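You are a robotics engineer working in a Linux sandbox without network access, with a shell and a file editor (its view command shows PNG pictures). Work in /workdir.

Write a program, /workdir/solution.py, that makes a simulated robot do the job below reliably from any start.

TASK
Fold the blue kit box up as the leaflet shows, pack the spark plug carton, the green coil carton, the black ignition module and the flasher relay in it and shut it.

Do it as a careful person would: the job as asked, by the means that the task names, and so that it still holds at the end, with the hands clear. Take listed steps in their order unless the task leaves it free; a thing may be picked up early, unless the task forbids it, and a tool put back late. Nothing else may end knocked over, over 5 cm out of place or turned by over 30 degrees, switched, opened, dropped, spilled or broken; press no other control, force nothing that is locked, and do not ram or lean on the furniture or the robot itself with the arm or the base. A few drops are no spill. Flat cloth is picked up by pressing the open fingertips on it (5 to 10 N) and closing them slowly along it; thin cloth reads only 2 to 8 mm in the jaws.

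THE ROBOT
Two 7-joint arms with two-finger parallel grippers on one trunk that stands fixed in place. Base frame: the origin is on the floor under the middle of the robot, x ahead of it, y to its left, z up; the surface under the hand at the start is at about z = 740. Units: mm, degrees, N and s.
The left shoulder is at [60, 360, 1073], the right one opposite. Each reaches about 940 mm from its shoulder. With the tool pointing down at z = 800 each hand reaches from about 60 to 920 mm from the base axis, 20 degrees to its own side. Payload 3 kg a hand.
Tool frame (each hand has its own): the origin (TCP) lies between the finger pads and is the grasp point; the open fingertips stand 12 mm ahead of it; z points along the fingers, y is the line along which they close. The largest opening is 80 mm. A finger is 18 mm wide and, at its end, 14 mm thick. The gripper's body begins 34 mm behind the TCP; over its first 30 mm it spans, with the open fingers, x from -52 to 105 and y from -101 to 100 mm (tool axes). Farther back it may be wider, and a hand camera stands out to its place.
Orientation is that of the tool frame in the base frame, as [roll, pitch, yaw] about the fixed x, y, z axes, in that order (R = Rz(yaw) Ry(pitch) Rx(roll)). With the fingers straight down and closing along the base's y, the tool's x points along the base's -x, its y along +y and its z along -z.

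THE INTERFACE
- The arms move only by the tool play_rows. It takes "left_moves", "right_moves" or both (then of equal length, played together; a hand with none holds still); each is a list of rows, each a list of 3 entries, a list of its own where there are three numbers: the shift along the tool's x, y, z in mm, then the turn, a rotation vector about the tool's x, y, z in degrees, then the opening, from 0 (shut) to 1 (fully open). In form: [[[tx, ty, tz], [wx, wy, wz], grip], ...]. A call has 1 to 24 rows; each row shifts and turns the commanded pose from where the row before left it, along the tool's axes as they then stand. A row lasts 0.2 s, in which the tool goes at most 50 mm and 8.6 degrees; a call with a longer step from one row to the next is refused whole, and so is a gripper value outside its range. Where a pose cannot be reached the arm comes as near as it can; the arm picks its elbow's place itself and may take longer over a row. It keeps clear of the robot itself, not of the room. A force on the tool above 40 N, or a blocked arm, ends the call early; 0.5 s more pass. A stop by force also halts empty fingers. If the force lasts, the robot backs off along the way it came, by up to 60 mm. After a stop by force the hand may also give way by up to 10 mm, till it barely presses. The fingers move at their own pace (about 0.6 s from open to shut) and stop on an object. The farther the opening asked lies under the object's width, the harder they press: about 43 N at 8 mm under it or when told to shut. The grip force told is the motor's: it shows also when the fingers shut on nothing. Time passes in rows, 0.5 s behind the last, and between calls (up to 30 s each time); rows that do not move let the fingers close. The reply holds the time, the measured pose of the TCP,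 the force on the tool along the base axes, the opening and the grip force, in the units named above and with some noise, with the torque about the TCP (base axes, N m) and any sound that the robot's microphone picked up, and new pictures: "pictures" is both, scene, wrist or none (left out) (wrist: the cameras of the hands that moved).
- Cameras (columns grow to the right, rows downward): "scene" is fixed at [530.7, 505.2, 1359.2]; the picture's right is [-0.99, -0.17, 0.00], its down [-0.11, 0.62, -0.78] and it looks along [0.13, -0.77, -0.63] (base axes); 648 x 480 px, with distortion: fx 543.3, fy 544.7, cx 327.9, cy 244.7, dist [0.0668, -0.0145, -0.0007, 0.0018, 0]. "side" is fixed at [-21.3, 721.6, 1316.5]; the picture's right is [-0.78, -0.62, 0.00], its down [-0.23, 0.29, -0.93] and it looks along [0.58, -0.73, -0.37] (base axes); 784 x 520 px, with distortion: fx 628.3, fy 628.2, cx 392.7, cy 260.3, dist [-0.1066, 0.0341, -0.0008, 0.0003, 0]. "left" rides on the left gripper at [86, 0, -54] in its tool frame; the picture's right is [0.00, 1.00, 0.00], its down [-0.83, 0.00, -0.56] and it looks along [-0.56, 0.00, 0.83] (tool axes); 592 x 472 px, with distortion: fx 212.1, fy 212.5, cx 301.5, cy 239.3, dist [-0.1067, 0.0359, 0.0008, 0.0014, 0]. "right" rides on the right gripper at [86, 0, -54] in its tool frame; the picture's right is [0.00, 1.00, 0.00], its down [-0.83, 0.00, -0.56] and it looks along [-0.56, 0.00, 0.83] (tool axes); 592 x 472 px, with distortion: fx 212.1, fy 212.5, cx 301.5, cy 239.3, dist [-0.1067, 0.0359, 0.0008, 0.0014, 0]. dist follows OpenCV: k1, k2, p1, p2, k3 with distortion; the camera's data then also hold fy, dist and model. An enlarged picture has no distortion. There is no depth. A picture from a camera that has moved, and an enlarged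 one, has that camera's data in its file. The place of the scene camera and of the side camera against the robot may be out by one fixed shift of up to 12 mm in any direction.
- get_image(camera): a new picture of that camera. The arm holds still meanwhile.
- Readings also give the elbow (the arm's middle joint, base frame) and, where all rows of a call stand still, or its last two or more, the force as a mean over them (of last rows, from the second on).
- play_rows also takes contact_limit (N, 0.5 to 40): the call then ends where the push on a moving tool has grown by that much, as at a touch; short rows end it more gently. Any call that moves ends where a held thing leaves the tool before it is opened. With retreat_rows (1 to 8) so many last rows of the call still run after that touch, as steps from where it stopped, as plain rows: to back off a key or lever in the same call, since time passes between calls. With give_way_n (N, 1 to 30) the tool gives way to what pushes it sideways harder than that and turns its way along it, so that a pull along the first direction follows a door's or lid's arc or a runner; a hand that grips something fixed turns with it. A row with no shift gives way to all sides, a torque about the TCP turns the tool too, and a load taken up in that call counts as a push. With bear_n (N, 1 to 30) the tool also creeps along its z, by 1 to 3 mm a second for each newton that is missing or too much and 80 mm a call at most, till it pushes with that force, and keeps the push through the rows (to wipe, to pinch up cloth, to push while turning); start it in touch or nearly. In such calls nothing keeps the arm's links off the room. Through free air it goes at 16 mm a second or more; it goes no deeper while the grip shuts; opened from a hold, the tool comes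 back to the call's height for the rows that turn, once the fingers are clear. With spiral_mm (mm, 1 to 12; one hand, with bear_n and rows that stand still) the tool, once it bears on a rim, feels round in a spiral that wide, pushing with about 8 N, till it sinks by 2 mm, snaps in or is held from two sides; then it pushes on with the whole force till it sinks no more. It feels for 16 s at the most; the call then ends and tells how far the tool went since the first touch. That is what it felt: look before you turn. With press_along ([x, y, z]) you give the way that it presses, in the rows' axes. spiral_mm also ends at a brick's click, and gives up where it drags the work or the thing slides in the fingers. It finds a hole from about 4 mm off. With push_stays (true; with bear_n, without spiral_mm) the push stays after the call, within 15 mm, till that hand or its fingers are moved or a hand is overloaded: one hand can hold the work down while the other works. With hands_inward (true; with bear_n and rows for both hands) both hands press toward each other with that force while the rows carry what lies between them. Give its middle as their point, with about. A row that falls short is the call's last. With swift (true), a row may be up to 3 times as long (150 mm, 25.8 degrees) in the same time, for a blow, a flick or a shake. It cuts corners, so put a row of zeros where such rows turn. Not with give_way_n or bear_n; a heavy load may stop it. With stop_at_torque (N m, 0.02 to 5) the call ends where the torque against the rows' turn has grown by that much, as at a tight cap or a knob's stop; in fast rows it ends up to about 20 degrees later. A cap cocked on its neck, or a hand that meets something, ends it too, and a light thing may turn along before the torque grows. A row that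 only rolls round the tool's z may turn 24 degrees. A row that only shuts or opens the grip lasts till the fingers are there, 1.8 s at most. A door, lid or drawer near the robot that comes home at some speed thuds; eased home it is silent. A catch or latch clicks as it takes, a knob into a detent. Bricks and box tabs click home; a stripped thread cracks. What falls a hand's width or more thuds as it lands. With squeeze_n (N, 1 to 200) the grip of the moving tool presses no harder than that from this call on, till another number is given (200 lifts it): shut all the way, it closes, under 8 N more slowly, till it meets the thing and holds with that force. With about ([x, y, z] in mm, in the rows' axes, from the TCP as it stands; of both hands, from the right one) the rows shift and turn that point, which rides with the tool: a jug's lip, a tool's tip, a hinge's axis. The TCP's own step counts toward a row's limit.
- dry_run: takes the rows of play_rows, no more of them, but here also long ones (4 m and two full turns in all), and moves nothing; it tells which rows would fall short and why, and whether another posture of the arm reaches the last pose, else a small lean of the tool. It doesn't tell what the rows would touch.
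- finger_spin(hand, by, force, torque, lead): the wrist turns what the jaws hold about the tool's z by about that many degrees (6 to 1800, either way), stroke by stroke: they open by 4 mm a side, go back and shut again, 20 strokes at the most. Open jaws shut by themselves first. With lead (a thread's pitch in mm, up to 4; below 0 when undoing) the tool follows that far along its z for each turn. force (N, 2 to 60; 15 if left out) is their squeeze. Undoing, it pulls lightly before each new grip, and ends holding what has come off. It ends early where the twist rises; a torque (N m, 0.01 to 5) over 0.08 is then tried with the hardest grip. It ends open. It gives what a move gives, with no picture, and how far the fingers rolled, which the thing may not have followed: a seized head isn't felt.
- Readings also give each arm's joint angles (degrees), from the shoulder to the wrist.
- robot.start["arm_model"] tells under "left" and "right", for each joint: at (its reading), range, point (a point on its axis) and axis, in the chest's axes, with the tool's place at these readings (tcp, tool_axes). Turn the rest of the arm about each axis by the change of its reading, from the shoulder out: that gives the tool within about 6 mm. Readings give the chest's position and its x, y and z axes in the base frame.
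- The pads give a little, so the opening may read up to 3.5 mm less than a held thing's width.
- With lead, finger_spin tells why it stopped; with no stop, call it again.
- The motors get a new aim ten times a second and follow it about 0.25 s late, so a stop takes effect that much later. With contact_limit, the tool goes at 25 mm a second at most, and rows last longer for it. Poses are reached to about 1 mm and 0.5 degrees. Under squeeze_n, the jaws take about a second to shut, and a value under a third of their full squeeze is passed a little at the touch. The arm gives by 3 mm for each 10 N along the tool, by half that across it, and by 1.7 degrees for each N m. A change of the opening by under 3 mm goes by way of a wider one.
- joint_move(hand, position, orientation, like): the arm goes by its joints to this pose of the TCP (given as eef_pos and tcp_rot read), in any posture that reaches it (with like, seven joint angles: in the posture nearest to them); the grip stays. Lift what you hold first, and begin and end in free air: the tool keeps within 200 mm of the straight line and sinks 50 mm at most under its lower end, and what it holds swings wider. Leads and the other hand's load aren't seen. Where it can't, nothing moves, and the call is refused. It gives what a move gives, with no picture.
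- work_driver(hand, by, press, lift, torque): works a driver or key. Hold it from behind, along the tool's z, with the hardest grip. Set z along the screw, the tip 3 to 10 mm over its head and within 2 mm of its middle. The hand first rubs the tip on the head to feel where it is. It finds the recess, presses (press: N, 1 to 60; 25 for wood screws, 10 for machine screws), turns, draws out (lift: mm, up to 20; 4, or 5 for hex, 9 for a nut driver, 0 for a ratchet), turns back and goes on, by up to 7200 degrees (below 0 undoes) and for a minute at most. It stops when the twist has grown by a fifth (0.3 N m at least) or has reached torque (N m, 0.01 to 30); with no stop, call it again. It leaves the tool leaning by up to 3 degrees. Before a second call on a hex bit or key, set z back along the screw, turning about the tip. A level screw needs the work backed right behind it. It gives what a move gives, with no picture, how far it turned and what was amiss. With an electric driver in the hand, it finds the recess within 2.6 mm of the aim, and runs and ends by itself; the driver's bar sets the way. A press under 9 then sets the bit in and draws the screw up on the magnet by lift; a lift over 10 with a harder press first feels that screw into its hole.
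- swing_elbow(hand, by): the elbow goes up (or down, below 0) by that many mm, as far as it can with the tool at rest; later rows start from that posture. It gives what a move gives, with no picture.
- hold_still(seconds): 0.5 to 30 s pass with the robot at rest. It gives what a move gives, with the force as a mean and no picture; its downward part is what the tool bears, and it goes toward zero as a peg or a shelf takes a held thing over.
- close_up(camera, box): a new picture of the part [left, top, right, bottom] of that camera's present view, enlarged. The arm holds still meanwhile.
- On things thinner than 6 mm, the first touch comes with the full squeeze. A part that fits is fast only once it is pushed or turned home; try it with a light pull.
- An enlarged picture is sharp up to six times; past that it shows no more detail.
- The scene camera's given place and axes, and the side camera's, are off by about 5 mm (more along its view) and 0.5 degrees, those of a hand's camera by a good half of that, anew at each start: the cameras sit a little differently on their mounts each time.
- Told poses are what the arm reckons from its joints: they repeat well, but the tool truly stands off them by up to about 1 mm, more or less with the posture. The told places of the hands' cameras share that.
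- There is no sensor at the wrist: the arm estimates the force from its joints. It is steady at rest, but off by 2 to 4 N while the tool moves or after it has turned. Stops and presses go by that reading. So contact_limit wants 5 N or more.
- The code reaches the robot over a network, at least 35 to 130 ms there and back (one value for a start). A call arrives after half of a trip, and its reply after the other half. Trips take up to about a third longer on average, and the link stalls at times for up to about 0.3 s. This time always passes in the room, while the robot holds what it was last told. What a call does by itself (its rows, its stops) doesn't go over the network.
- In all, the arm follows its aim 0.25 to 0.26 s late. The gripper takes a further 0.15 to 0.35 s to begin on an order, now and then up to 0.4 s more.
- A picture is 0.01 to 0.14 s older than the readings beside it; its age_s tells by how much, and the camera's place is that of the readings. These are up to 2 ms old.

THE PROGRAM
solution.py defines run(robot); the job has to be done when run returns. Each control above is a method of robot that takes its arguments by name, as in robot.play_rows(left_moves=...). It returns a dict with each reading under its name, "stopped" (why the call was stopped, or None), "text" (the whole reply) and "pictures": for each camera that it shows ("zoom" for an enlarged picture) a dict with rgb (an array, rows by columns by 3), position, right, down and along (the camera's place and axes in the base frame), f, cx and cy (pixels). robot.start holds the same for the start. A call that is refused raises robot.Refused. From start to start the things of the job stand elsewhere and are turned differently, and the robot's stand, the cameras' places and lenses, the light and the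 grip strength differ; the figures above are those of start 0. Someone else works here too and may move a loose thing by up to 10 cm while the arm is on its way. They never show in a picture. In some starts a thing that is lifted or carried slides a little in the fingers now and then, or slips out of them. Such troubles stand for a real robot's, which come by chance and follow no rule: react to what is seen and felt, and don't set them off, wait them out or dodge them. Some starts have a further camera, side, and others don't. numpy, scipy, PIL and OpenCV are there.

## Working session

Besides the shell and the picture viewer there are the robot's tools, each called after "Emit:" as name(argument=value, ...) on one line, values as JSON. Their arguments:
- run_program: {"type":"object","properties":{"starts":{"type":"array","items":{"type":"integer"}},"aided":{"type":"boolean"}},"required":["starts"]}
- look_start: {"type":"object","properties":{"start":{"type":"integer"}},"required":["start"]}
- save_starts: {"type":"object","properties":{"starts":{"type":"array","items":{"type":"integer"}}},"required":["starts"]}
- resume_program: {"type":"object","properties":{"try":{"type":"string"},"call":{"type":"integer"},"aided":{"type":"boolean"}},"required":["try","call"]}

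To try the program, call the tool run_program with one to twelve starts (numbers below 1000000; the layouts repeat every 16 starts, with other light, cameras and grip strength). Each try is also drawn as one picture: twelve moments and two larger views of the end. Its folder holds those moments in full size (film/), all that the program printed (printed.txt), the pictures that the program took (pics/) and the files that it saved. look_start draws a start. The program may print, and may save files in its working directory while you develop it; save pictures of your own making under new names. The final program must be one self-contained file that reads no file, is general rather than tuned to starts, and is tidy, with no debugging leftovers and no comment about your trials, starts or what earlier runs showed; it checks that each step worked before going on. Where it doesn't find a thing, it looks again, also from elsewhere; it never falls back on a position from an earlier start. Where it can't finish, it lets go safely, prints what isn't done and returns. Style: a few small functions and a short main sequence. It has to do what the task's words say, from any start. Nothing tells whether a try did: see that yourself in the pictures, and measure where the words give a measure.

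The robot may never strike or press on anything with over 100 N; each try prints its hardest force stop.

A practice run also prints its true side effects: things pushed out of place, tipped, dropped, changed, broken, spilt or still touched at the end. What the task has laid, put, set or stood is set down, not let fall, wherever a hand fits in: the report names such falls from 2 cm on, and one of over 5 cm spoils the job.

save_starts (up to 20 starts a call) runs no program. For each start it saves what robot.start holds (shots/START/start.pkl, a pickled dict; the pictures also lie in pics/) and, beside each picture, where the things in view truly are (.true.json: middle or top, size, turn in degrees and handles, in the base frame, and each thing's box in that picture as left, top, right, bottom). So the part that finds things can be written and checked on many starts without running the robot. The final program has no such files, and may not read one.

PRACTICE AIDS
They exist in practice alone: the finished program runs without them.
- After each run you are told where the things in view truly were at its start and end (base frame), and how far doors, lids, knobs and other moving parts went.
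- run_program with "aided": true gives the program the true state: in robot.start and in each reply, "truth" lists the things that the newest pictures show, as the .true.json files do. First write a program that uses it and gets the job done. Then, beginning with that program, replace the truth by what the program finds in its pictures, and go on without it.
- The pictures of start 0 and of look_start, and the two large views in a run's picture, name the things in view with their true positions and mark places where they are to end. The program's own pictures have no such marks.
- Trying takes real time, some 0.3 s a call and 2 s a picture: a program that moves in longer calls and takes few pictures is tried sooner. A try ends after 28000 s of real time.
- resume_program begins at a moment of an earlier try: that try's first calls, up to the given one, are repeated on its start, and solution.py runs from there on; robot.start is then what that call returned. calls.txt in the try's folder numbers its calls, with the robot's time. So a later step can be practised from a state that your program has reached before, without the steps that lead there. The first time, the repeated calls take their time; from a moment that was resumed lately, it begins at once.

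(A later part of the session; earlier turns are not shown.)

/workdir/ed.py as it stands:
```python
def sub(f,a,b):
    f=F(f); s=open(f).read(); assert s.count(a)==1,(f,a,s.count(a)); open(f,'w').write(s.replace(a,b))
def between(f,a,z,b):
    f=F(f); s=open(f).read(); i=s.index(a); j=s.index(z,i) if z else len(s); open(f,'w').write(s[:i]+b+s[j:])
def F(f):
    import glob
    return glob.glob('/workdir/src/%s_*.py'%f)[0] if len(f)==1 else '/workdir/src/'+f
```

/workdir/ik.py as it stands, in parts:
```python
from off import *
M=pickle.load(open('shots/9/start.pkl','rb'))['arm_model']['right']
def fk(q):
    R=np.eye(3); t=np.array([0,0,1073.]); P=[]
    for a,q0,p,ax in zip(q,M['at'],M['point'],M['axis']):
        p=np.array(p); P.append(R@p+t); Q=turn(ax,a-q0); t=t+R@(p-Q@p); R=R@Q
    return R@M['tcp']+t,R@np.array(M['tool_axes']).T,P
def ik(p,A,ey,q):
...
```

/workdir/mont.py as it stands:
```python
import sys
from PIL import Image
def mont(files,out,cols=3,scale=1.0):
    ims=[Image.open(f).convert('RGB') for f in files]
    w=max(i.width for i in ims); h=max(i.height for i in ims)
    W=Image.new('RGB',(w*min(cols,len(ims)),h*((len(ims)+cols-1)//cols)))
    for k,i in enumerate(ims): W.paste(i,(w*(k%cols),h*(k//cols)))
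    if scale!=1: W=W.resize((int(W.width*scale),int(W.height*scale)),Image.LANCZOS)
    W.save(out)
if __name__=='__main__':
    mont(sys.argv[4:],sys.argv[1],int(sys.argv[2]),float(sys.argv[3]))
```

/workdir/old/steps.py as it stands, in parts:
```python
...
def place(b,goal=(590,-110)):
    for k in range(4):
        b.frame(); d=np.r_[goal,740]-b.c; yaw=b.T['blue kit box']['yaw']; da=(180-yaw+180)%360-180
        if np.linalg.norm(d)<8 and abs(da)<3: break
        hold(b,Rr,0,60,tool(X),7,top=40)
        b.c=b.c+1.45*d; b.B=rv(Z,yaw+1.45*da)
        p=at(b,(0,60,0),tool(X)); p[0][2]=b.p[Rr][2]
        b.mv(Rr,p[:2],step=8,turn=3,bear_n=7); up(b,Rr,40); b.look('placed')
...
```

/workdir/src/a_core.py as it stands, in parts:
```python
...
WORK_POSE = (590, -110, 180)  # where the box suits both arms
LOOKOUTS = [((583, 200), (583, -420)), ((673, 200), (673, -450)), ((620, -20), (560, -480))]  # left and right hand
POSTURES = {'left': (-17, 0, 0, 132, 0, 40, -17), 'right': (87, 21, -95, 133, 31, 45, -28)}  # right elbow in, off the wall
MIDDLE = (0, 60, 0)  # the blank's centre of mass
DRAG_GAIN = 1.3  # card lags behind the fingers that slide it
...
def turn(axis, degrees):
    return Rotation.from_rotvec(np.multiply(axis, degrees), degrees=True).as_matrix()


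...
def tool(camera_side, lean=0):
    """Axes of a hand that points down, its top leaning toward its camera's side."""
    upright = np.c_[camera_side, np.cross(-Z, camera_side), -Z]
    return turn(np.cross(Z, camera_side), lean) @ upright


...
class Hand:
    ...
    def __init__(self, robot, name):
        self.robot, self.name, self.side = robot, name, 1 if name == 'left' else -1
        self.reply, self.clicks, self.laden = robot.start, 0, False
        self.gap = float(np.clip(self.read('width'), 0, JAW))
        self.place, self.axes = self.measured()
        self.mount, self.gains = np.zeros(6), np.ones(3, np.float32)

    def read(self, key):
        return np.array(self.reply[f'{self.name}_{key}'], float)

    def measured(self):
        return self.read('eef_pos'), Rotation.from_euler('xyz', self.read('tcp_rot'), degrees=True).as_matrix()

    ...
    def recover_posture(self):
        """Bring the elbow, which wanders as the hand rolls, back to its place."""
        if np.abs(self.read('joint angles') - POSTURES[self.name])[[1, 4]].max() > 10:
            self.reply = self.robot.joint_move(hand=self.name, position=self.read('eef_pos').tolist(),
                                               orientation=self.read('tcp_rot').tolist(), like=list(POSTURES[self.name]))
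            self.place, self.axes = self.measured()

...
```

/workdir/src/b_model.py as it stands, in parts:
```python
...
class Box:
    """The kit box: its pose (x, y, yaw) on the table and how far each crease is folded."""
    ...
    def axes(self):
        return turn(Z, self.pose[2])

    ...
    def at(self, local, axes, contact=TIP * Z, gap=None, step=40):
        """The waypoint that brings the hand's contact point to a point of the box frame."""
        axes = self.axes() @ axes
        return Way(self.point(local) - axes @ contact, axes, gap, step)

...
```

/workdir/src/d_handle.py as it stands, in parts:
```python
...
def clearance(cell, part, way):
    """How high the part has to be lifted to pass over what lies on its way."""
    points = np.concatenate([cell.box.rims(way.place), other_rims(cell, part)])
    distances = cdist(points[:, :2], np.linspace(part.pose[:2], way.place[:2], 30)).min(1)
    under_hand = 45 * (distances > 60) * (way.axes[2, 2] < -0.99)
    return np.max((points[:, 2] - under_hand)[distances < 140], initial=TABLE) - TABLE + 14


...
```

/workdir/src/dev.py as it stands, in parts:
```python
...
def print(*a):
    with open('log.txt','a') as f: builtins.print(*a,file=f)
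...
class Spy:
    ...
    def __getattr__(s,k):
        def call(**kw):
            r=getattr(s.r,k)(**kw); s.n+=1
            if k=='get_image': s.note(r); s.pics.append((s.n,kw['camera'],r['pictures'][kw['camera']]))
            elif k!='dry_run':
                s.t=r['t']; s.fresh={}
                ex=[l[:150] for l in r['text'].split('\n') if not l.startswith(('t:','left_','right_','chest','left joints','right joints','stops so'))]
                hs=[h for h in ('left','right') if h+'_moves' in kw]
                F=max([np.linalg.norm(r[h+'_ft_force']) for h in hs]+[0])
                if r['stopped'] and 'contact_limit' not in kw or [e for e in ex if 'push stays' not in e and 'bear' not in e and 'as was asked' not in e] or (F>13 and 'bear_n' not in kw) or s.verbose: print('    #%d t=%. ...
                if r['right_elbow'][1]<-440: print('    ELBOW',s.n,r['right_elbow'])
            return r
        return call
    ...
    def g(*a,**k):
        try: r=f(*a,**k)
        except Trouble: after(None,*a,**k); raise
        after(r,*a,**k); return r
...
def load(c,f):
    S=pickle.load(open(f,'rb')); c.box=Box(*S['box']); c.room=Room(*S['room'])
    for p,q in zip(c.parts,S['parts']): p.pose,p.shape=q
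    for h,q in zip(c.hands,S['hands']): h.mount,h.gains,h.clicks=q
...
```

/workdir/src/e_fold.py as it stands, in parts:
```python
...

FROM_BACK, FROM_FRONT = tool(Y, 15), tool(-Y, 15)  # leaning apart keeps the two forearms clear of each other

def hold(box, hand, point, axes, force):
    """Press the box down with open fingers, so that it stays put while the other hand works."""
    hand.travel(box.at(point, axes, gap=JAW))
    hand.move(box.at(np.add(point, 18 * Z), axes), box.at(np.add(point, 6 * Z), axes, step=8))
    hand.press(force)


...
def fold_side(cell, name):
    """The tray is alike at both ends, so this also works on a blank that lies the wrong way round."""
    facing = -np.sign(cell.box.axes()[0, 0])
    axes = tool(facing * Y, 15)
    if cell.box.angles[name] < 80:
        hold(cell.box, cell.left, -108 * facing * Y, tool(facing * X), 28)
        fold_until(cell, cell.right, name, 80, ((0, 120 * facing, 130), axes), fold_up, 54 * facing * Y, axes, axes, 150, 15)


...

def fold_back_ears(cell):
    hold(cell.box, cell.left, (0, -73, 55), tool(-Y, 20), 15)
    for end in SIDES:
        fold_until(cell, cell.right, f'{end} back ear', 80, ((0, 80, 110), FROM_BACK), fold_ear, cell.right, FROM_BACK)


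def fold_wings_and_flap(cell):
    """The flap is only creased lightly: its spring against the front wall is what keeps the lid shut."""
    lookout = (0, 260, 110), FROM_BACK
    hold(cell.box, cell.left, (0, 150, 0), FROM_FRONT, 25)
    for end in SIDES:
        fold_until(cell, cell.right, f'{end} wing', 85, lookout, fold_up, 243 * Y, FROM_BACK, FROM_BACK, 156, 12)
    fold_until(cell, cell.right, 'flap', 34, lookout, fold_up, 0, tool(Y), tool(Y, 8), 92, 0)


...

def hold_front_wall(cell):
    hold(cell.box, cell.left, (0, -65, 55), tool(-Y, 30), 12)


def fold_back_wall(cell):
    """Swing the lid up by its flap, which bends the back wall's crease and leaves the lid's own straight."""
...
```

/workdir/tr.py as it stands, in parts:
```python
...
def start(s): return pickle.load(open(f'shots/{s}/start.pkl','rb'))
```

Emit:
run_program(starts=[9], aided=true)

```text
start 9: the program ran to its end; ended at 146 s after 92 calls; force stops 1, the hardest at 40 N; side effects: kit box is still touched; kit box lid is still touched; picture: runs/058_start9/film.png
truly, at the start (base frame, mm): blue kit box middle [667.0, -218.0, 741.0], turned -6.0 degrees; spark plug carton middle [727.0, -511.0, 752.0], turned -112.0 degrees; blue kit box inside top [667.0, -217.0, 742.0], turned -6.0 degrees; green coil carton middle [570.0, -546.0, 762.0], turned -95.0 degrees; black ignition module middle [673.0, 182.0, 751.0], turned -128.0 degrees; flasher relay middle [547.0, 131.0, 760.0], turned -85.0 degrees; blue kit box lid flap middle [695.0, 71.0, 741.0], turned to 0.0 degrees (shut 90.0, open 0.0); blue kit box left lid wing middle [584.0, -8.0, 741.0], turned to 0.0 degrees (shut 90.0, open 0.0); blue kit box lid middle [686.0, -22.0, 741.0], turned to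 0.0 degrees (shut 90.0, open 0.0); blue kit box left front ear middle [546.0, -308.0, 741.0], turned to -0.0 degrees (shut 90.0, open 0.0); blue kit box left back ear middle [566.0, -108.0, 741.0], turned to 0.0 degrees (shut 90.0, open 0.0); blue kit box inner wall middle [652.0, -375.0, 741.0], turned to -0.0 degrees (shut 90.0, open 0.0); blue kit box wall top middle [654.0, -347.0, 741.0], turned to -0.0 degrees (shut 90.0, open 0.0); blue kit box right lid wing middle [789.0, -28.0, 741.0], turned to 0.0 degrees (shut 90.0, open 0.0); blue kit box back wall middle [677.0, -118.0, 741.0], turned to -0.0 degrees (shut 90.0, open 0.0); blue kit box left side middle [555.0, -207.0, 741.0], turned to -0.0 degrees (shut 90.0, open 0.0)
truly, at the end (base frame, mm): blue kit box middle [634.0, -226.0, 741.0], turned 0.0 degrees; spark plug carton middle [726.0, -551.0, 752.0], turned 90.0 degrees; blue kit box inside top [634.0, -224.0, 742.0], turned 0.0 degrees; green coil carton middle [570.0, -546.0, 762.0], turned -95.0 degrees; black ignition module middle [673.0, 182.0, 751.0], turned -128.0 degrees; flasher relay middle [543.0, 190.0, 760.0], turned -56.0 degrees; blue kit box back wall middle [634.0, -125.0, 741.0], turned to -0.0 degrees (shut 90.0, open 0.0); blue kit box left side middle [529.0, -225.0, 759.0], turned to 43.9 degrees (shut 90.0, open 0.0); blue kit box left front ear middle [529.0, -327.0, 759.0], turned to -0.0 degrees (shut 90.0, open 0.0); blue kit box left back ear middle [530.0, -125.0, 759.0], turned to 0.2 degrees (shut 90.0, open 0.0); blue kit box lid middle [635.0, -28.0, 741.0], turned to 0.0 degrees (shut 90.0, open 0.0); blue kit box left lid wing middle [532.0, -24.0, 741.0], turned to 0.3 degrees (shut 90.0, open 0.0); blue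 kit box right back ear middle [746.0, -126.0, 741.0], turned to 0.7 degrees (shut 90.0, open 0.0); blue kit box front wall middle [634.0, -326.0, 741.0], turned to 0.0 degrees (shut 90.0, open 0.0); blue kit box right lid wing middle [737.0, -24.0, 741.0], turned to 0.3 degrees (shut 90.0, open 0.0); blue kit box wall top middle [634.0, -355.0, 741.0], turned to 0.0 degrees (shut 90.0, open 0.0)
truly, parts that move: blue kit box lid flap turns from 90 (shut) to 0 (open) degrees: 0 at the start, 0 to 0 on the way, 0 at the end; blue kit box left lid wing turns from 90 (shut) to 0 (open) degrees: 0 at the start, 0 to 0.3 on the way, 0.3 at the end; blue kit box lid turns from 90 (shut) to 0 (open) degrees: 0 at the start, 0 to 0 on the way, 0 at the end; blue kit box left front ear turns from 90 (shut) to 0 (open) degrees: -0 at the start, -0 to -0 on the way, -0 at the end; blue kit box left back ear turns from 90 (shut) to 0 (open) degrees: 0 at the start, 0 to 0.2 on the way, 0.2 at the end; blue kit box inner wall turns from 90 (shut) to 0 (open) degrees: -0 at the start, -0 to -0 on the way, 0 at the end; blue kit box wall top turns from 90 (shut) to 0 (open) degrees: -0 at the start, -0 to -0 on the way, 0 at the end; blue kit box right lid wing turns from 90 (shut) to 0 (open) degrees: 0 at the start, 0 to 0.3 on the way, 0.3 at the end
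```

```bash
cd /workdir && ./lg 220
```

```text
/workdir/runs/058_start9
STEP 0 slide_blank #0 t=0 real 0
  room [ 499. -636.  267.  863. -514.  -44.]
  #4 t=5 box lr [ 664.7 -215.9  353.2] err [-2.3  2.1 -0.8] 
  #4 parts coil[565 -542 -7]e[-4 3 -2] flasher[547 130 16]e[1 0 -4] ignition[678 183 56]e[5 2 4] spark[723 -508 67]e[-4 2 0]
  #10 parts flasher[550 132 16]e[3 1 -4] ignition[683 184 56]e[10 2 4]
  #15 pick flasher relay left [550. 132. 762.] roll -28 lean -0 w 29.8
  #21 put flasher relay [545. 190. 762.]
  #24 t=28 box lr [ 664.5 -215.   353.1] err [-2.5  3.  -0.9] 
  #24 parts coil[565 -542 -6]e[-4 3 -1] flasher[546 191 0]e[3 1 -4] ignition[678 183 54]e[5 2 2] spark[723 -507 67]e[-4 3 0]
  #29 parts coil[564 -544 79]e[-6 1 -6] spark[723 -512 67]e[-3 -2 0]
  #34 pick spark plug carton right [ 723.6 -512.2  762. ] roll 68 lean 0 w 23.3
  #40 put spark plug carton [ 725.1 -550.3  762. ]
  #43 t=53 box lr [ 664.5 -215.   353.1] err [-2.5  3.  -0.9] 
  #43 parts coil[566 -542 -7]e[-4 3 -2] flasher[546 192 7]e[3 2 4] ignition[678 183 60]e[5 2 8] spark[721 -547 90]e[-5 4 0]
  #51 t=68 box lr [ 621.6 -223.4  353.4] err [-1.4  1.6 -0.6] 
  #51 parts coil[566 -542 -6]e[-4 3 -1] flasher[546 192 0]e[3 2 -4] ignition[678 182 54]e[5 1 2] spark[721 -548 90]e[-4 3 0]
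  #60 t=83 box lr [ 596.3 -227.4  353.1] err [-1.7  2.6 -0.9] 
  #60 parts coil[565 -543 -6]e[-4 2 -1] flasher[546 191 15]e[3 1 -4] ignition[678 183 54]e[5 2 2] spark[722 -548 88]e[-4 3 -2]
STEP 1 calibrate #60 t=83 real 65
  #63 t=86 box lr [ 596.5 -227.4  353.1] err [-1.5  2.6 -0.9] 
  #63 parts coil[566 -542 -7]e[-4 3 -2] flasher[546 192 15]e[3 2 -4] ignition[677 184 52]e[4 2 0] spark[721 -548 90]e[-4 3 0]
  mount left [0.58, -2.13, 4.03, -0.12, -0.55, 0.57] [ 599.3 -228.4  353.6] [598.0, -230.0, 741.0] -6.0
  mount right [-0.66, 2.63, 1.33, -0.01, -0.37, 0.16] [ 596.5 -229.4  353.6] [598.0, -230.0, 741.0] -6.0
STEP 2 fold_sides #77 t=115 real 89
  #80 t=117 box lr [ 597.  -228.2  353.7] err [-1.   1.8 -0.3] 
  #80 parts coil[568 -545 -7]e[-2 1 -2] flasher[546 191 22]e[3 2 4] ignition[678 181 52]e[5 -1 0] spark[724 -552 90]e[-2 -1 0]
  #86 t=129 box r [ 599.1 -229.1  353.7] err [-0.9  1.9 -0.3] 
    #87 t=132 None ['the right forearm leant on something, up to 8 N'] r [ 435.  -260.9  816.8] F[3.4 8.4 2.7] w0.0
    #91 t=146 stopped in row 21 (left hand): the force on the to ['the left forearm leant on something, up to 33 N', 'stopped in row 21 (left hand): the force on the tool passed its limit at 40 N (the readings are from a
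#91 .py", line 875, in fold_up
    hand.move(tip(length + 6, 6, 12), *under, *over)
    ~~~~~~~~~^^^^^^^^^^^^^^^^^^^^^^^^^^^^^^^^^^^^^^^
  File "solution.py", line 131, in move
    return play({self: ways}, **options)
  File "solution.py", line 166, in play
    raise (Slip if 'left the tool' in fault else Trouble)(fault)
<run_path>.Trouble: stopped in row 21 (left hand): the force on the tool passed its limit at 40 N (the readings are from after the stop); the commanded pose is now the measured one
```

```bash
cd /workdir && ls runs/058_start9/film runs/058_start9/pics/*scene*png; python3 mont.py pics/a.png 3 0.8 runs/058_start9/film/09* runs/058_start9/film/10* runs/058_start9/film/11*
```

```text
runs/058_start9/pics/000_scene.png
runs/058_start9/pics/114_scene.png

runs/058_start9/film:
00_0s.png
01_10s.png
02_21s.png
03_38s.png
04_53s.png
05_65s.png
06_78s.png
07_91s.png
08_105s.png
09_128s.png
10_145s.png
11_146s.png
```

View /workdir/pics/a.png

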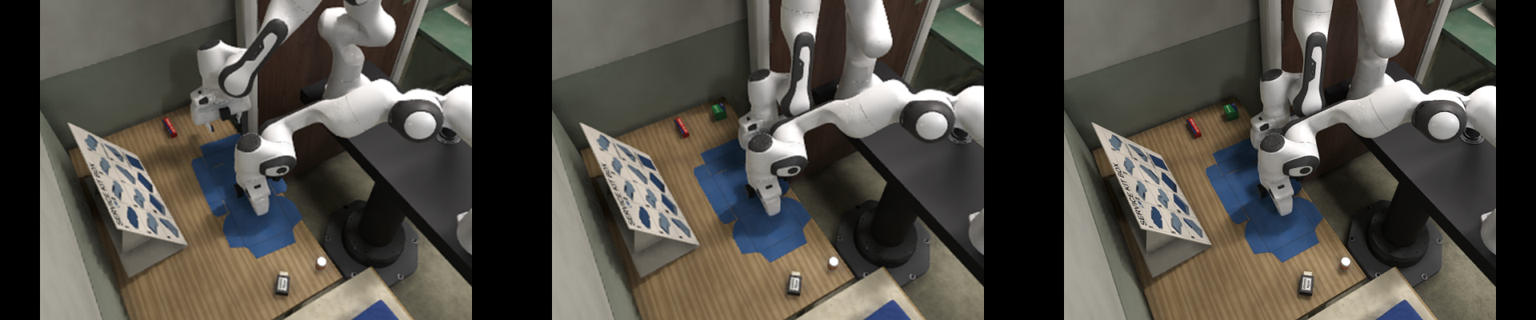

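```bash
cd /workdir && cat > src/arms.py <<'E'

import pickle
AM=pickle.load(open('/workdir/shots/9/start.pkl','rb'))['arm_model']
def fk(n,q):
    M=AM[n]; R=np.eye(3); t=np.array([0,0,1073.]); P=[]; A=[]
    for a,q0,p,ax in zip(q,M['at'],M['point'],M['axis']):
        p=np.array(p); P.append(R@p+t); A.append(R@ax); Q=turn(ax,a-q0); t=t+R@(p-Q@p); R=R@Q
    return R@M['tcp']+t,R@np.array(M['tool_axes']).T,P,A
def caps(n,q):
    t,R,P,A=fk(n,q); W=P[4]; x,y,z=R.T
    C={'upper':(P[1],P[2],60),'elbow':(P[3]-55*A[3],P[3]+55*A[3],57),'fore':(W-384*A[4],W-200*A[4],57),'plate':(W-220*A[4]+55*A[5],W+90*A[5],40),'l6':(W-5*A[5],W+50*A[5],50),'l6b':(W,P[6],47),
       'col':(P[6]-40*A[6],P[6]+110*A[6],45),'knob':(t-130*z-65*x,t-130*z,32),'hand':(t-68*z-75*y,t-68*z+75*y,30),'cam':(t-68*z+95*x,t-90*z+30*x,20),'fing':(t,t-30*z,14)}
    return np.repeat([*C],12),np.concatenate([np.linspace(a,b,12) for a,b,r in C.values()]),np.repeat([c[2] for c in C.values()],12)
def gap_between(ql,qr):
    (nl,pl,rl),(nr,pr,rr)=caps('left',ql),caps('right',qr); D=cdist(pl,pr)-rl[:,None]-rr; i,j=np.unravel_index(D.argmin(),D.shape)
    return D.min(),nl[i]+'/'+nr[j]
def ik(n,p,A,ey,q):
    def f(q):
        t,R,P,_=fk(n,q); return np.r_[t-p,5*Rotation.from_matrix(R.T@A).as_rotvec(degrees=True),P[3][1]-ey]
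    return least_squares(f,q).x
E
sed -i 's#src/dev.py#src/arms.py src/dev.py#' mk mx
python3 - <<'E'
from ed import *
sub('dev.py',"""                if r['right_elbow'][1]<-440: print('    ELBOW',s.n,r['right_elbow'])
""","""                g=gap_between(r['left_joint angles'],r['right_joint angles']); door=r['right_elbow'][1]+412
                with open('arms.txt','a') as f: builtins.print(s.n,'%.0f %s'%g,'door %.0f'%door,*[np.int32(r[h+k]) for h in ('left_','right_') for k in ('eef_pos','elbow','joint angles')],file=f)
                if g[0]<15 or door<15: print('    CLOSE #%d %.0f %s door %.0f'%(s.n,*g,door))
""")
E
./mk 2 3 058_start9
```

```text
(no output)
```

Emit:
resume_program(try="058_start9", call=77, aided=true)

```text
start 9: the program ran to its end; ended at 132 s after 11 calls; force stops 1, the hardest at 40 N; side effects: kit box is still touched; kit box lid is still touched; picture: runs/059_start9/film.png
truly, at the start (base frame, mm): blue kit box middle [667.0, -218.0, 741.0], turned -6.0 degrees; spark plug carton middle [727.0, -511.0, 752.0], turned -112.0 degrees; blue kit box inside top [667.0, -217.0, 742.0], turned -6.0 degrees; green coil carton middle [570.0, -546.0, 762.0], turned -95.0 degrees; black ignition module middle [673.0, 182.0, 751.0], turned -128.0 degrees; flasher relay middle [547.0, 131.0, 760.0], turned -85.0 degrees; blue kit box lid flap middle [695.0, 71.0, 741.0], turned to 0.0 degrees (shut 90.0, open 0.0); blue kit box left lid wing middle [584.0, -8.0, 741.0], turned to 0.0 degrees (shut 90.0, open 0.0); blue kit box lid middle [686.0, -22.0, 741.0], turned to 0.0 degrees (shut 90.0, open 0.0); blue kit box left front ear middle [546.0, -308.0, 741.0], turned to -0.0 degrees (shut 90.0, open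 0.0); blue kit box left back ear middle [566.0, -108.0, 741.0], turned to 0.0 degrees (shut 90.0, open 0.0); blue kit box inner wall middle [652.0, -375.0, 741.0], turned to -0.0 degrees (shut 90.0, open 0.0); blue kit box wall top middle [654.0, -347.0, 741.0], turned to -0.0 degrees (shut 90.0, open 0.0); blue kit box right lid wing middle [789.0, -28.0, 741.0], turned to 0.0 degrees (shut 90.0, open 0.0); blue kit box back wall middle [677.0, -118.0, 741.0], turned to -0.0 degrees (shut 90.0, open 0.0); blue kit box left side middle [555.0, -207.0, 741.0], turned to -0.0 degrees (shut 90.0, open 0.0)
truly, at the end (base frame, mm): blue kit box middle [601.0, -230.0, 741.0], turned -6.0 degrees; spark plug carton middle [726.0, -551.0, 752.0], turned 90.0 degrees; blue kit box inside top [601.0, -229.0, 742.0], turned -6.0 degrees; green coil carton middle [570.0, -546.0, 762.0], turned -95.0 degrees; black ignition module middle [673.0, 182.0, 751.0], turned -128.0 degrees; flasher relay middle [543.0, 190.0, 760.0], turned -56.0 degrees; blue kit box back wall middle [611.0, -130.0, 741.0], turned to -0.0 degrees (shut 90.0, open 0.0); blue kit box lid middle [621.0, -34.0, 741.0], turned to 0.0 degrees (shut 90.0, open 0.0); blue kit box left side middle [489.0, -219.0, 741.0], turned to 0.2 degrees (shut 90.0, open 0.0); blue kit box left front ear middle [479.0, -320.0, 741.0], turned to -0.0 degrees (shut 90.0, open 0.0); blue kit box left back ear middle [500.0, -120.0, 741.0], turned to 0.2 degrees (shut 90.0, open 0.0); blue kit box right back ear middle [722.0, -143.0, 741.0], turned to 0.1 degrees (shut 90.0, open 0.0); blue kit box left lid wing middle [519.0, -20.0, 741.0], turned to 0.2 degrees (shut 90.0, open 0.0); blue kit box right lid wing middle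 [723.0, -41.0, 741.0], turned to 0.2 degrees (shut 90.0, open 0.0); blue kit box right side middle [712.0, -242.0, 741.0], turned to 0.1 degrees (shut 90.0, open 0.0); blue kit box front wall middle [590.0, -331.0, 741.0], turned to 0.0 degrees (shut 90.0, open 0.0)
truly, parts that move: blue kit box lid flap turns from 90 (shut) to 0 (open) degrees: 0 at the start, 0 to 0 on the way, 0 at the end; blue kit box left lid wing turns from 90 (shut) to 0 (open) degrees: 0 at the start, 0 to 0.2 on the way, 0.2 at the end; blue kit box lid turns from 90 (shut) to 0 (open) degrees: 0 at the start, 0 to 0 on the way, 0 at the end; blue kit box left front ear turns from 90 (shut) to 0 (open) degrees: -0 at the start, -0 to -0 on the way, -0 at the end; blue kit box left back ear turns from 90 (shut) to 0 (open) degrees: 0 at the start, 0 to 0.2 on the way, 0.2 at the end; blue kit box inner wall turns from 90 (shut) to 0 (open) degrees: -0 at the start, -0 to -0 on the way, 0 at the end; blue kit box wall top turns from 90 (shut) to 0 (open) degrees: -0 at the start, -0 to -0 on the way, 0 at the end; blue kit box right lid wing turns from 90 (shut) to 0 (open) degrees: 0 at the start, 0 to 0.2 on the way, 0.2 at the end
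```

```bash
cd /workdir && ./lg 220 parts | head -8; cat runs/059*/arms.txt
```

```text
/workdir/runs/059_start9
STEP 2 fold_sides #0 t=115 real 0
  #3 t=116 box lr [ 597.2 -228.3  353.8] err [-0.8  1.7 -0.2] 
  #9 t=128 box r [ 599.  -229.3  353.7] err [-1.   1.7 -0.3] 
    #10 t=132 stopped in row 6 (left hand): the force on the too ['the left forearm leant on something, up to 10 N', 'stopped in row 6 (left hand): the force on the tool passed its limit at 40 N (the readings are from af
#10 ^^^^^^^^^^^
  File "solution.py", line 121, in travel
    self.move(*self.route(way, height))
1 367 elbow/elbow door 138 [ 582  199 1000] [ 139  310 1385] [ 89   4 -72 130   2  40  15] [ 583 -420  999] [ 145 -274 1376] [ 87  17 -95 133  27  43 -26]
4 150 col/hand door 138 [ 608 -121  849] [ 217  105 1202] [ 67  54 -36  78  34  58  18] [ 583 -419  999] [ 145 -274 1376] [ 88  17 -95 133  27  43 -26]
5 170 col/hand door 138 [ 608 -122  759] [ 233   94 1150] [ 65  63 -32  75  38  52  16] [ 583 -419  999] [ 145 -274 1376] [ 87  17 -95 133  27  43 -26]
6 172 col/hand door 138 [ 610 -123  755] [ 235   94 1146] [ 64  64 -32  74  38  51  17] [ 582 -419  999] [ 145 -274 1376] [ 87  17 -95 133  27  43 -26]
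7 85 hand/col door 126 [ 610 -123  755] [ 235   94 1146] [ 64  64 -32  74  38  51  17] [ 584 -351  881] [ 219 -285 1348] [  45   20  -46  130   45   43 -119]
8 84 hand/col door 126 [ 610 -123  755] [ 235   94 1146] [ 64  64 -32  74  38  51  17] [ 583 -350  881] [ 218 -286 1348] [  45   20  -46  130   45   43 -119]
10 83 l6/knob door 81 [ 611 -122  755] [ 236   95 1147] [ 64  64 -32  74  37  51  17] [ 439 -262  817] [ 183 -331 1373] [   5    8   11  155   51   15 -116]
```

```bash
cd /workdir && grep -h "leant" runs/05[89]*/log.txt; python3 mont.py pics/a.png 2 1.2 runs/059_start9/film/11* runs/058_start9/film/11*
```

```text
    #87 t=132 None ['the right forearm leant on something, up to 8 N'] r [ 435.  -260.9  816.8] F[3.4 8.4 2.7] w0.0
    #91 t=146 stopped in row 21 (left hand): the force on the to ['the left forearm leant on something, up to 33 N', 'stopped in row 21 (left hand): the force on the tool passed its limit at 40 N (the readings are from after the stop); the commanded pose is now the me'] r [ 500.4 -268.4  795.8] F[0.9 8.6 2.1] w0.0
    #10 t=132 stopped in row 6 (left hand): the force on the too ['the left forearm leant on something, up to 10 N', 'stopped in row 6 (left hand): the force on the tool passed its limit at 40 N (the readings are from after the stop); the commanded pose is now the mea'] r [ 439.2 -262.   817.7] F[0.3 7.6 1.6] w0.0
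```

View /workdir/pics/a.png

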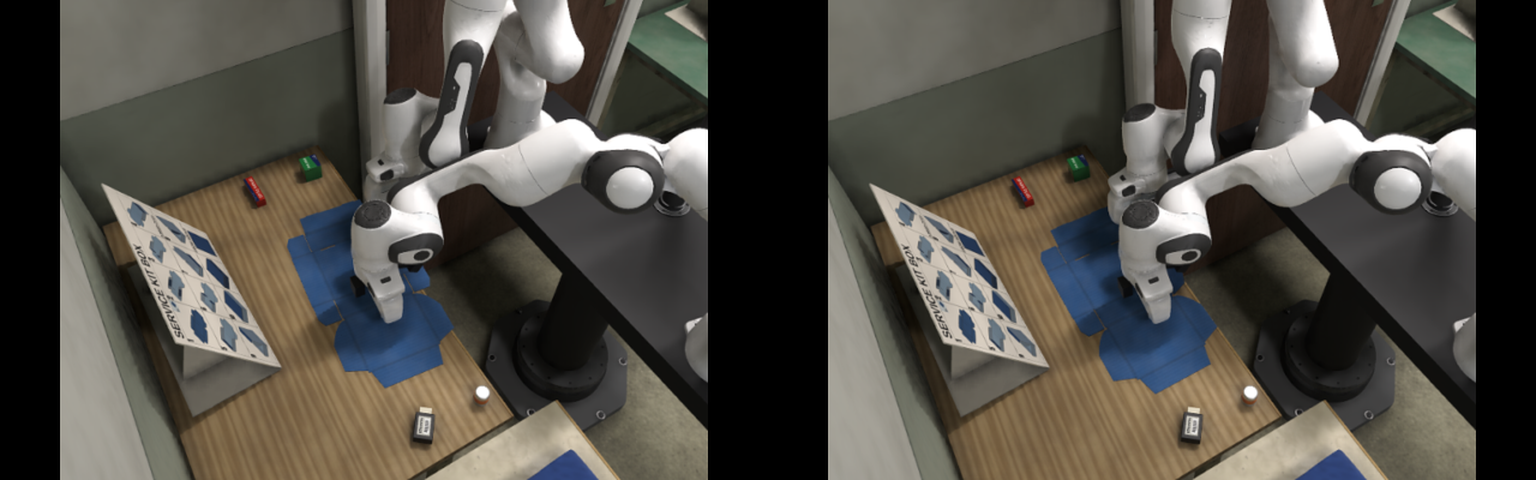

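```bash
cd /workdir && sed -i "s/W=P\[4\]; x,y,z=R.T/W=P[4]; x,y,z=R.T; A[5]=A[5]*(-1 if n=='left' else 1)/" src/arms.py && cat > t4.py <<'E'
from off import *
exec(open('src/arms.py').read())
print(AM['left']['axis'][5],gap_between([64,64,-32,74,37,51,17],[5,8,11,155,51,15,-116]))
def sw(n,q):
    t,R,P,A=fk(n,q); u=P[6]-P[1]; nn=np.cross(Z,u); nn/=np.linalg.norm(nn); return (P[3]-P[1])@nn
def ik2(n,w,d):
    def f(q):
        t,R,P,_=fk(n,q); return np.r_[t-w.place,5*Rotation.from_matrix(R.T@w.axes).as_rotvec(degrees=True),sw(n,q)-d]
    j1=np.degrees(np.arctan2(w.place[1]-(360 if n=='left' else -360),w.place[0]-60)); roll=np.degrees(np.arctan2(-w.axes[1,0],-w.axes[0,0]))
    s=least_squares(f,[j1+d/3,35,-d/3,110,d/3,45,j1-roll]); assert s.cost<1; return s.x
print('sw',sw('right',[87,17,-95,133,27,43,-26]),sw('right',[45,20,-46,130,45,43,-119]),sw('right',[5,8,11,155,51,15,-116]),sw('left',[64,64,-32,74,37,51,17]),sw('left',[89,4,-72,130,2,40,15]))
b=Box(WORK_POSE); FB,FF=FROM_BACK,FROM_FRONT
S={'side':(b.at((0,-108,0),tool(X)),[b.at((x,54,z),FB) for x in (160,100,40,-40,-160) for z in (0,62)]),
'side25':(b.at((0,-108,0),tool(X)),[b.at((x,54,z),tool(Y,25)) for x in (160,100,40,-40,-160) for z in (0,62)]),
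'side0':(b.at((0,-108,0),tool(X)),[b.at((x,54,z),tool(Y,0)) for x in (160,100,40,-40,-160) for z in (0,62)]),
'fear':([b.at((x,y,z),FF) for x,y,z in ((115,-110,36),(50,-25,36),(-50,-25,36),(0,-60,110))],b.at((0,170,0),FB)),
'front':([b.at((-12,y,z),tool(X)) for y,z in ((-50,50),(-60,26),(-63,85))]+[b.at((0,-60,110),FF)],b.at((52,113,0),tool(X))),
'bear':(b.at((0,-73,55),tool(-Y,20)),[b.at((x,y,z),FB) for x,y,z in ((50,25,36),(-50,25,36),(0,80,110))]),
'wing':(b.at((0,150,0),FF),[b.at((x,243,z),FB) for x in (150,100,40,-40,-150) for z in (0,62)]+[b.at((0,260,110),FB)]),
'flap':(b.at((0,150,0),FF),[b.at((0,278,40),tool(Y,8)),b.at((0,300,40),tool(Y))]),
'bwall':(b.at((0,-65,55),tool(-Y,30)),[b.at((0,61,227),turn(X,23)@tool(X),0*Z)]),
'lid':(b.at((0,-68,70),tool(-Y,42)),[b.at((0,-10,80),tool(Y,20))])}
for k,(l,r) in S.items():
    o=[]
    for dl,dr in ((0,0),(0,60),(80,60),(140,60),(140,110)):
        QL=[ik2('left',w,dl) for w in (l if type(l)==list else [l])]; QR=[ik2('right',w,dr) for w in (r if type(r)==list else [r])]
        g=min((*gap_between(a,c),i+j) for i,a in enumerate(QL) for j,c in enumerate(QR)); o.append('%4.0f %-11s%2d d%3.0f'%(*g,min(fk('right',q)[2][3][1] for q in QR)+412))
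    print('%-7s'%k,' | '.join(o))
for d in (80,110,140): print(np.round(ik('left',np.array([583,200,1000]),tool(-X,8),337+d,[80,20,-95,133,30,45,-30])))
E
python3 t4.py
```

```text
[0.4338, 0.901, 0.0011] (np.float64(8.377651994212059), 'plate/knob')
sw 90.82361421848388 75.3632196229852 4.943452791536943 -81.6899261502858 -20.51399471029111
side       4 plate/plate 2 d111 |   -2 plate/plate 2 d164 |   -8 fore/col    6 d164 |  -58 fore/col    6 d164 |  -58 fore/col    6 d207
side25    23 hand/col    5 d106 |   23 hand/col    5 d160 |   -7 fore/col    6 d160 |  -58 fore/col    6 d160 |  -58 fore/col    6 d204
side0    -11 plate/knob  4 d119 |  -27 plate/plate 4 d171 |   -8 fore/col    6 d171 |  -58 fore/col    6 d171 |  -58 fore/col    6 d213
fear      48 plate/plate 2 d 75 |   43 plate/plate 2 d135 |   51 knob/plate  1 d135 |   11 fore/col    1 d135 |   11 fore/col    1 d184
front     -7 plate/hand  1 d115 |  -18 plate/plate 0 d172 |  -15 plate/hand  1 d172 |  -16 plate/knob  0 d172 |  -23 plate/plate 0 d218
bear     -24 plate/knob  0 d 99 |  -42 plate/plate 0 d157 |  -21 fore/col    1 d157 |  -41 fore/col    1 d157 |  -41 fore/col    1 d205Traceback (most recent call last):
  File "/workdir/t4.py", line 26, in <module>
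    QL=[ik2('left',w,dl) for w in (l if type(l)==list else [l])]; QR=[ik2('right',w,dr) for w in (r if type(r)==list else [r])]
        ~~~^^^^^^^^^^^^^
  File "/workdir/t4.py", line 10, in ik2
    s=least_squares(f,[j1+d/3,35,-d/3,110,d/3,45,j1-roll]); assert s.cost<1; return s.x
                                                                   ^^^^^^^^
AssertionError
```

```bash
cd /workdir && python3 - <<'E'
s=open('t4.py').read()
s=s.replace("s=least_squares(f,[j1+d/3,35,-d/3,110,d/3,45,j1-roll]); assert s.cost<1; return s.x","m=-1 if n=='left' else 1; s=least_squares(f,[m*(j1+d/3),35,-m*d/3,110,m*d/3,45,m*(j1-roll)]); s.cost<1 or print('noik',n,w.place); return s.x")
s=s.replace("[80,20,-95,133,30,45,-30]","[-80,20,95,133,-30,45,30]")
open('t4.py','w').write(s)
E
python3 t4.py
```

```text
[0.4338, 0.901, 0.0011] (np.float64(8.377651994212059), 'plate/knob')
sw 90.82361421848388 75.3632196229852 4.943452791536943 -81.6899261502858 -20.51399471029111
side       4 plate/plate 2 d111 |   -2 plate/plate 2 d164 |   -8 fore/col    6 d164 |  -58 fore/col    6 d164 |  -58 fore/col    6 d207
side25    23 hand/col    5 d106 |   23 hand/col    5 d160 |   -7 fore/col    6 d160 |  -58 fore/col    6 d160 |  -58 fore/col    6 d204
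side0    -11 plate/knob  4 d119 |  -27 plate/plate 4 d171 |   -8 fore/col    6 d171 |  -58 fore/col    6 d171 |  -58 fore/col    6 d213
fear      48 plate/plate 2 d 75 |   43 plate/plate 2 d135 |   51 knob/plate  1 d135 |   11 fore/col    1 d135 |   11 fore/col    1 d184
front     -7 plate/hand  1 d115 |  -18 plate/plate 0 d172 |  -15 plate/hand  1 d172 |  -16 plate/knob  0 d172 |  -23 plate/plate 0 d218
bear     -24 plate/knob  0 d 99 |  -42 plate/plate 0 d157 |  -21 fore/col    1 d157 |  -41 fore/col    1 d157 |  -41 fore/col    1 d205
noik left [ 590.   -256.76  752.07]
noik left [ 590.   -256.76  752.07]
wing     -74 fore/col    8 d 39 |  -74 fore/col    8 d 99 |  -80 fore/col    7 d 99 |  -96 fore/col    7 d 99 |  -96 fore/col    7 d149
noik left [ 590.   -256.76  752.07]
noik left [ 590.   -256.76  752.07]
flap     -14 plate/col   0 d 32 |  -14 plate/col   0 d 92 |  -48 fore/hand   0 d 92 |  -76 fore/hand   0 d 92 |  -76 fore/hand   0 d142
bwall    -17 plate/hand  0 d116 |  -17 plate/hand  0 d170 |    5 knob/hand   0 d170 |    5 knob/hand   0 d170 |    5 knob/hand   0 d215
lid        1 fore/col    0 d136 |    1 fore/col    0 d191 |  -47 fore/col    0 d191 |  -45 fore/col    0 d191 |  -45 fore/col    0 d236
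[-66.  17.  85. 129. -28.  45.  37.]
[-67.  24.  87. 128. -36.  48.  42.]
[-67.  31.  89. 127. -44.  52.  47.]
```

```bash
cd /workdir && sed -i "s/A\[5\]=A\[5\]\*(-1 if n=='left' else 1)/A=np.array(A)*(-1 if n=='left' else 1)/" src/arms.py && python3 t4.py | grep -v noik
```

```text
[0.4338, 0.901, 0.0011] (np.float64(1.9858744431437287), 'plate/plate')
sw 90.82361421848388 75.3632196229852 4.943452791536943 -81.6899261502858 -20.51399471029111
side       4 plate/plate 2 d111 |   -2 plate/plate 2 d164 |   23 hand/col    5 d164 |   23 hand/col    5 d164 |   23 hand/col    5 d207
side25    23 hand/col    5 d106 |   23 hand/col    5 d160 |   23 hand/col    5 d160 |   23 hand/col    5 d160 |   23 hand/col    5 d204
side0      6 plate/knob  3 d119 |  -27 plate/plate 4 d171 |   14 plate/plate 4 d171 |   15 hand/knob   4 d171 |   13 col/plate   6 d213
fear      51 knob/plate  1 d 75 |   51 knob/plate  1 d135 |   51 knob/plate  1 d135 |   51 knob/plate  1 d135 |   55 knob/plate  1 d184
front     13 hand/hand   1 d115 |  -15 plate/plate 0 d172 |   13 hand/hand   1 d172 |   13 hand/hand   1 d172 |   13 hand/hand   1 d218
bear     -21 plate/plate 0 d 99 |  -39 plate/plate 0 d157 |    3 knob/plate  1 d157 |    3 knob/plate  1 d157 |    1 knob/plate  1 d205
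wing      -7 knob/knob   6 d 39 |   -7 knob/knob   6 d 99 |   -7 knob/knob   6 d 99 |   -1 knob/knob   4 d 99 |   -1 knob/knob   4 d149
flap       1 knob/knob   1 d 32 |    1 knob/knob   1 d 92 |    1 knob/knob   1 d 92 |   17 knob/knob   1 d 92 |   17 knob/knob   1 d142
bwall      5 knob/hand   0 d116 |    3 plate/plate 0 d170 |    5 knob/hand   0 d170 |    5 knob/hand   0 d170 |    5 knob/hand   0 d215
lid      -28 col/col     0 d136 |  -28 col/col     0 d191 |  -28 col/col     0 d191 |  -28 col/col     0 d191 |  -28 col/col     0 d236
[-66.  17.  85. 129. -28.  45.  37.]
[-67.  24.  87. 128. -36.  48.  42.]
[-67.  31.  89. 127. -44.  52.  47.]
```

```bash
cd /workdir && sed -i "s/'l6b':(W,P\[6\],47)/'l6b':(W,t-207*z,47)/; s/'col':(P\[6\]-40\*A\[6\],P\[6\]+110\*A\[6\],45)/'col':(t-250*z,t-130*z,45)/; s/(t-130\*z-65\*x,t-130\*z,32)/(t-125*z-60*x,t-125*z,28)/" src/arms.py && python3 t4.py | grep -v noik
```

```text
[0.4338, 0.901, 0.0011] (np.float64(1.9858744431437287), 'plate/plate')
sw 90.82361421848388 75.3632196229852 4.943452791536943 -81.6899261502858 -20.51399471029111
side       4 plate/plate 2 d111 |   -2 plate/plate 2 d164 |   21 col/plate   6 d164 |   21 col/plate   6 d164 |   17 col/plate   6 d207
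side25    44 plate/plate 0 d106 |   44 plate/plate 0 d160 |   57 hand/fing   5 d160 |   57 hand/fing   5 d160 |   56 col/plate   6 d204
side0     12 plate/plate 4 d119 |  -27 plate/plate 4 d171 |    6 col/plate   8 d171 |    6 col/plate   8 d171 |  -16 l6b/plate   6 d213
fear      61 knob/plate  1 d 75 |   60 plate/plate 2 d135 |   61 knob/plate  1 d135 |   61 knob/plate  1 d135 |   65 knob/plate  1 d184
front     13 hand/hand   1 d115 |  -15 plate/plate 0 d172 |   13 hand/hand   1 d172 |   13 hand/hand   1 d172 |   13 hand/hand   1 d218
bear     -21 plate/plate 0 d 99 |  -39 plate/plate 0 d157 |    3 plate/plate 0 d157 |   14 knob/plate  1 d157 |   12 knob/plate  1 d205
wing      -4 plate/plate 0 d 39 |    1 plate/plate 0 d 99 |    7 knob/knob   6 d 99 |   14 knob/knob   4 d 99 |   14 knob/knob   4 d149
flap      18 knob/knob   1 d 32 |   18 knob/knob   1 d 92 |   18 knob/knob   1 d 92 |   33 knob/knob   1 d 92 |   24 l6b/plate   1 d142
bwall     15 knob/hand   0 d116 |    3 plate/plate 0 d170 |   15 knob/hand   0 d170 |   15 knob/hand   0 d170 |   15 knob/hand   0 d215
lid       23 plate/plate 0 d136 |    7 plate/plate 0 d191 |    6 plate/plate 0 d191 |   23 plate/plate 0 d191 |   23 plate/plate 0 d236
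[-66.  17.  85. 129. -28.  45.  37.]
[-67.  24.  87. 128. -36.  48.  42.]
[-67.  31.  89. 127. -44.  52.  47.]
```

```bash
cd /workdir
python3 - <<'E'
from ed import *
between('a',"POSTURES =","MIDDLE =","""POSTURES = {  # the elbow's y and the joint angles: both elbows tilt to the left, away from the wall and from each other
    'left': (460, (-67, 29, 88, 128, -42, 50, 45)), 'right': (-270, (87, 21, -95, 133, 31, 45, -28))}
""")
between('a',"        if np.abs(self.read('joint angles')","            self.place, self.axes = self.measured()\n\n    def move","""        elbow, angles = POSTURES[self.name]
        if abs(self.read('elbow')[1] - elbow) > 25:
            self.reply = self.robot.joint_move(hand=self.name, position=self.read('eef_pos').tolist(),
                                               orientation=self.read('tcp_rot').tolist(), like=list(angles))
""")
sub('e',"tool(Y, 15), tool(-Y, 15)","tool(Y, 22), tool(-Y, 22)")
sub('e',"tool(facing * Y, 15)","tool(facing * Y, 22)")
sub('e',"    hold(cell.box, cell.left, (0, -73, 55), tool(-Y, 20), 15)\n","    hold_front_wall(cell)\n")
sub('e','''def hold_front_wall(cell):
    hold(cell.box, cell.left, (0, -65, 55), tool(-Y, 30), 12)


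''','')
sub('e',"def fold_back_ears(",'''def hold_front_wall(cell):
    hold(cell.box, cell.left, (0, -65, 55), tool(-Y, 30), 12)


def fold_back_ears(''')
sub('e',"(0, 150, 0), FROM_FRONT","(0, 147, 0), FROM_FRONT"); sub('e',"243 * Y","241 * Y")
E
./mk 2 5 058_start9
```

```text
(no output)
```

Emit:
resume_program(try="058_start9", call=77, aided=true)

```text
start 9: the program ran to its end; ended at 307 s after 74 calls; force stops 1, the hardest at 40 N; side effects: kit box lid is still touched; kit box right front ear is still touched; picture: runs/060_start9/film.png
truly, at the start (base frame, mm): blue kit box middle [667.0, -218.0, 741.0], turned -6.0 degrees; spark plug carton middle [727.0, -511.0, 752.0], turned -112.0 degrees; blue kit box inside top [667.0, -217.0, 742.0], turned -6.0 degrees; green coil carton middle [570.0, -546.0, 762.0], turned -95.0 degrees; black ignition module middle [673.0, 182.0, 751.0], turned -128.0 degrees; flasher relay middle [547.0, 131.0, 760.0], turned -85.0 degrees; blue kit box lid flap middle [695.0, 71.0, 741.0], turned to 0.0 degrees (shut 90.0, open 0.0); blue kit box left lid wing middle [584.0, -8.0, 741.0], turned to 0.0 degrees (shut 90.0, open 0.0); blue kit box lid middle [686.0, -22.0, 741.0], turned to 0.0 degrees (shut 90.0, open 0.0); blue kit box left front ear middle [546.0, -308.0, 741.0], turned to -0.0 degrees (shut 90.0, open 0.0); blue kit box left back ear middle [566.0, -108.0, 741.0], turned to 0.0 degrees (shut 90.0, open 0.0); blue kit box inner wall middle [652.0, -375.0, 741.0], turned to -0.0 degrees (shut 90.0, open 0.0); blue kit box wall top middle [654.0, -347.0, 741.0], turned to -0.0 degrees (shut 90.0, open 0.0); blue kit box right lid wing middle [789.0, -28.0, 741.0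], turned to 0.0 degrees (shut 90.0, open 0.0); blue kit box back wall middle [677.0, -118.0, 741.0], turned to -0.0 degrees (shut 90.0, open 0.0); blue kit box left side middle [555.0, -207.0, 741.0], turned to -0.0 degrees (shut 90.0, open 0.0)
truly, at the end (base frame, mm): blue kit box middle [621.0, -143.0, 742.0], turned 174.0 degrees; spark plug carton middle [726.0, -551.0, 752.0], turned 90.0 degrees; blue kit box inside top [621.0, -144.0, 743.0], turned 174.0 degrees; green coil carton middle [570.0, -546.0, 762.0], turned -95.0 degrees; black ignition module middle [673.0, 182.0, 751.0], turned -128.0 degrees; flasher relay middle [543.0, 190.0, 760.0], turned -56.0 degrees; blue kit box right front ear middle [563.0, -41.0, 770.0], turned to 35.3 degrees (shut 90.0, open 0.0); blue kit box back wall middle [611.0, -243.0, 741.0], turned to 1.0 degrees (shut 90.0, open 0.0); blue kit box lid middle [600.0, -340.0, 741.0], turned to 0.0 degrees (shut 90.0, open 0.0); blue kit box right back ear middle [525.0, -234.0, 766.0], turned to -1.3 degrees (shut 90.0, open 0.0); blue kit box wall top middle [635.0, -15.0, 741.0], turned to 1.1 degrees (shut 90.0, open 0.0); blue kit box front wall middle [632.0, -43.0, 742.0], turned to -3.7 degrees (shut 90.0, open 0.0); blue kit box inner wall middle [638.0, 13.0, 741.0], turned to 1.4 degrees (shut 90.0, open 0.0); blue kit box left back ear middle [701.0, -252.0, 766.0], turned to -7.3 degrees (shut 90.0, open 0.0); blue kit box right lid wing middle [498.0, -333.0, 741.0], turned to 1.1 degrees (shut 90.0, open 0.0); blue kit box right side middle [536.0, -135.0, 768.0], turned to 91.0 degrees (shut 90.0, open 0.0)
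truly, parts that move: blue kit box lid flap turns from 90 (shut) to 0 (open) degrees: 0 at the start, 0 to 0.1 on the way, 0.1 at the end; blue kit box left lid wing turns from 90 (shut) to 0 (open) degrees: 0 at the start, 0 to 0.3 on the way, 0.3 at the end; blue kit box lid turns from 90 (shut) to 0 (open) degrees: 0 at the start, 0 to 0.1 on the way, 0 at the end; blue kit box left front ear turns from 90 (shut) to 0 (open) degrees: -0 at the start, -19 to -0 on the way, -7.2 at the end; blue kit box left back ear turns from 90 (shut) to 0 (open) degrees: 0 at the start, -19 to 0.2 on the way, -7.3 at the end; blue kit box inner wall turns from 90 (shut) to 0 (open) degrees: -0 at the start, -0 to 1.4 on the way, 1.4 at the end; blue kit box wall top turns from 90 (shut) to 0 (open) degrees: -0 at the start, -0.5 to 1.1 on the way, 1.1 at the end; blue kit box right lid wing turns from 90 (shut) to 0 (open) degrees: 0 at the start, 0 to 1.1 on the way, 1.1 at the end
```

```bash
cd /workdir && ./lg 250 parts
```

```text
/workdir/runs/060_start9
STEP 2 fold_sides #0 t=115 real 0
  #4 t=122 box lr [ 597.7 -227.8  354. ] err [-0.3  2.2 -0. ] 
  #10 t=133 box r [ 598.6 -229.1  353.7] err [-1.4  0.9 -0.3] 
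  #21 t=170 box r [ 598.8 -229.4  354. ] err [-2.2  1.6 -0. ] 
    #27 t=187 None [] r [ 528.6 -272.7  776.9] F[-2.3  8.1 10. ] w0.0
  #32 t=207 box r [ 600.4 -230.1  354.1] err [-1.6  0.9  0.1] FS=89/87 FFE=-8 FBE=2/-7
  #35 t=211 box lr [ 599.7 -228.9  354.2] err [-1.3  1.1  0.2] FS=90/87 FFE=-8/-7
  #45 t=236 box lr [ 590.8 -106.8  179.6] err [-0.2  1.2 -0.4] FS=89 FFE=-8/-7 FBE=2/-7
  #51 t=246 box r [ 590.4 -108.8  179. ] err [-0.6  0.2 -1. ] FS=88/87 FFE=-8/-7 FBE=2/-7
  #62 t=283 box r [ 591.5 -110.4  179.3] err [-1.5 -1.4 -0.7] NS=88/86 FS=87/87 FFE=-8/-7 FBE=2/-7
STEP 3 fold_front_ears #62 t=283 real 226
  #65 t=288 box lr [ 593.1 -107.7  179.9] err [ 1.1  1.3 -0.1] NS=88 FS=88 FFE=-8/-7
  #71 t=300 box l [ 593.1 -108.4  179.8] err [ 0.1  0.6 -0.2] NS=90 FS=88 FFE=-8 FBE=2/-7
    #73 t=307 stopped in row 19 (right hand): the force on the t ['stopped in row 19 (right hand): the force on the tool passed its limit at 40 N (the readings are from after the stop); the commanded pose is now the m'] l [556.7 -18.4 791.8] F[-1.   
#73 .linspace(start - 5, 154, 16)])
    ~~~~~~~~~^^^^^^^^^^^^^^^^^^^^^^^^^^^^^^^^^^^^^^^^^^^^^^^^^^^^^^^^^^^^^^^^^^^^^^^^^^^^^^^^^^^^^^
  File "solution.py", line 133, in move
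    return play({self: ways}, **options)
  File "solution.py", line 168, in play
    raise (Slip if 'left the tool' in fault else Trouble)(fault)
<run_path>.Trouble: stopped in row 19 (right hand): the force on the tool passed its limit at 40 N (the readings are from after the stop); the commanded pose is now the measured one
```

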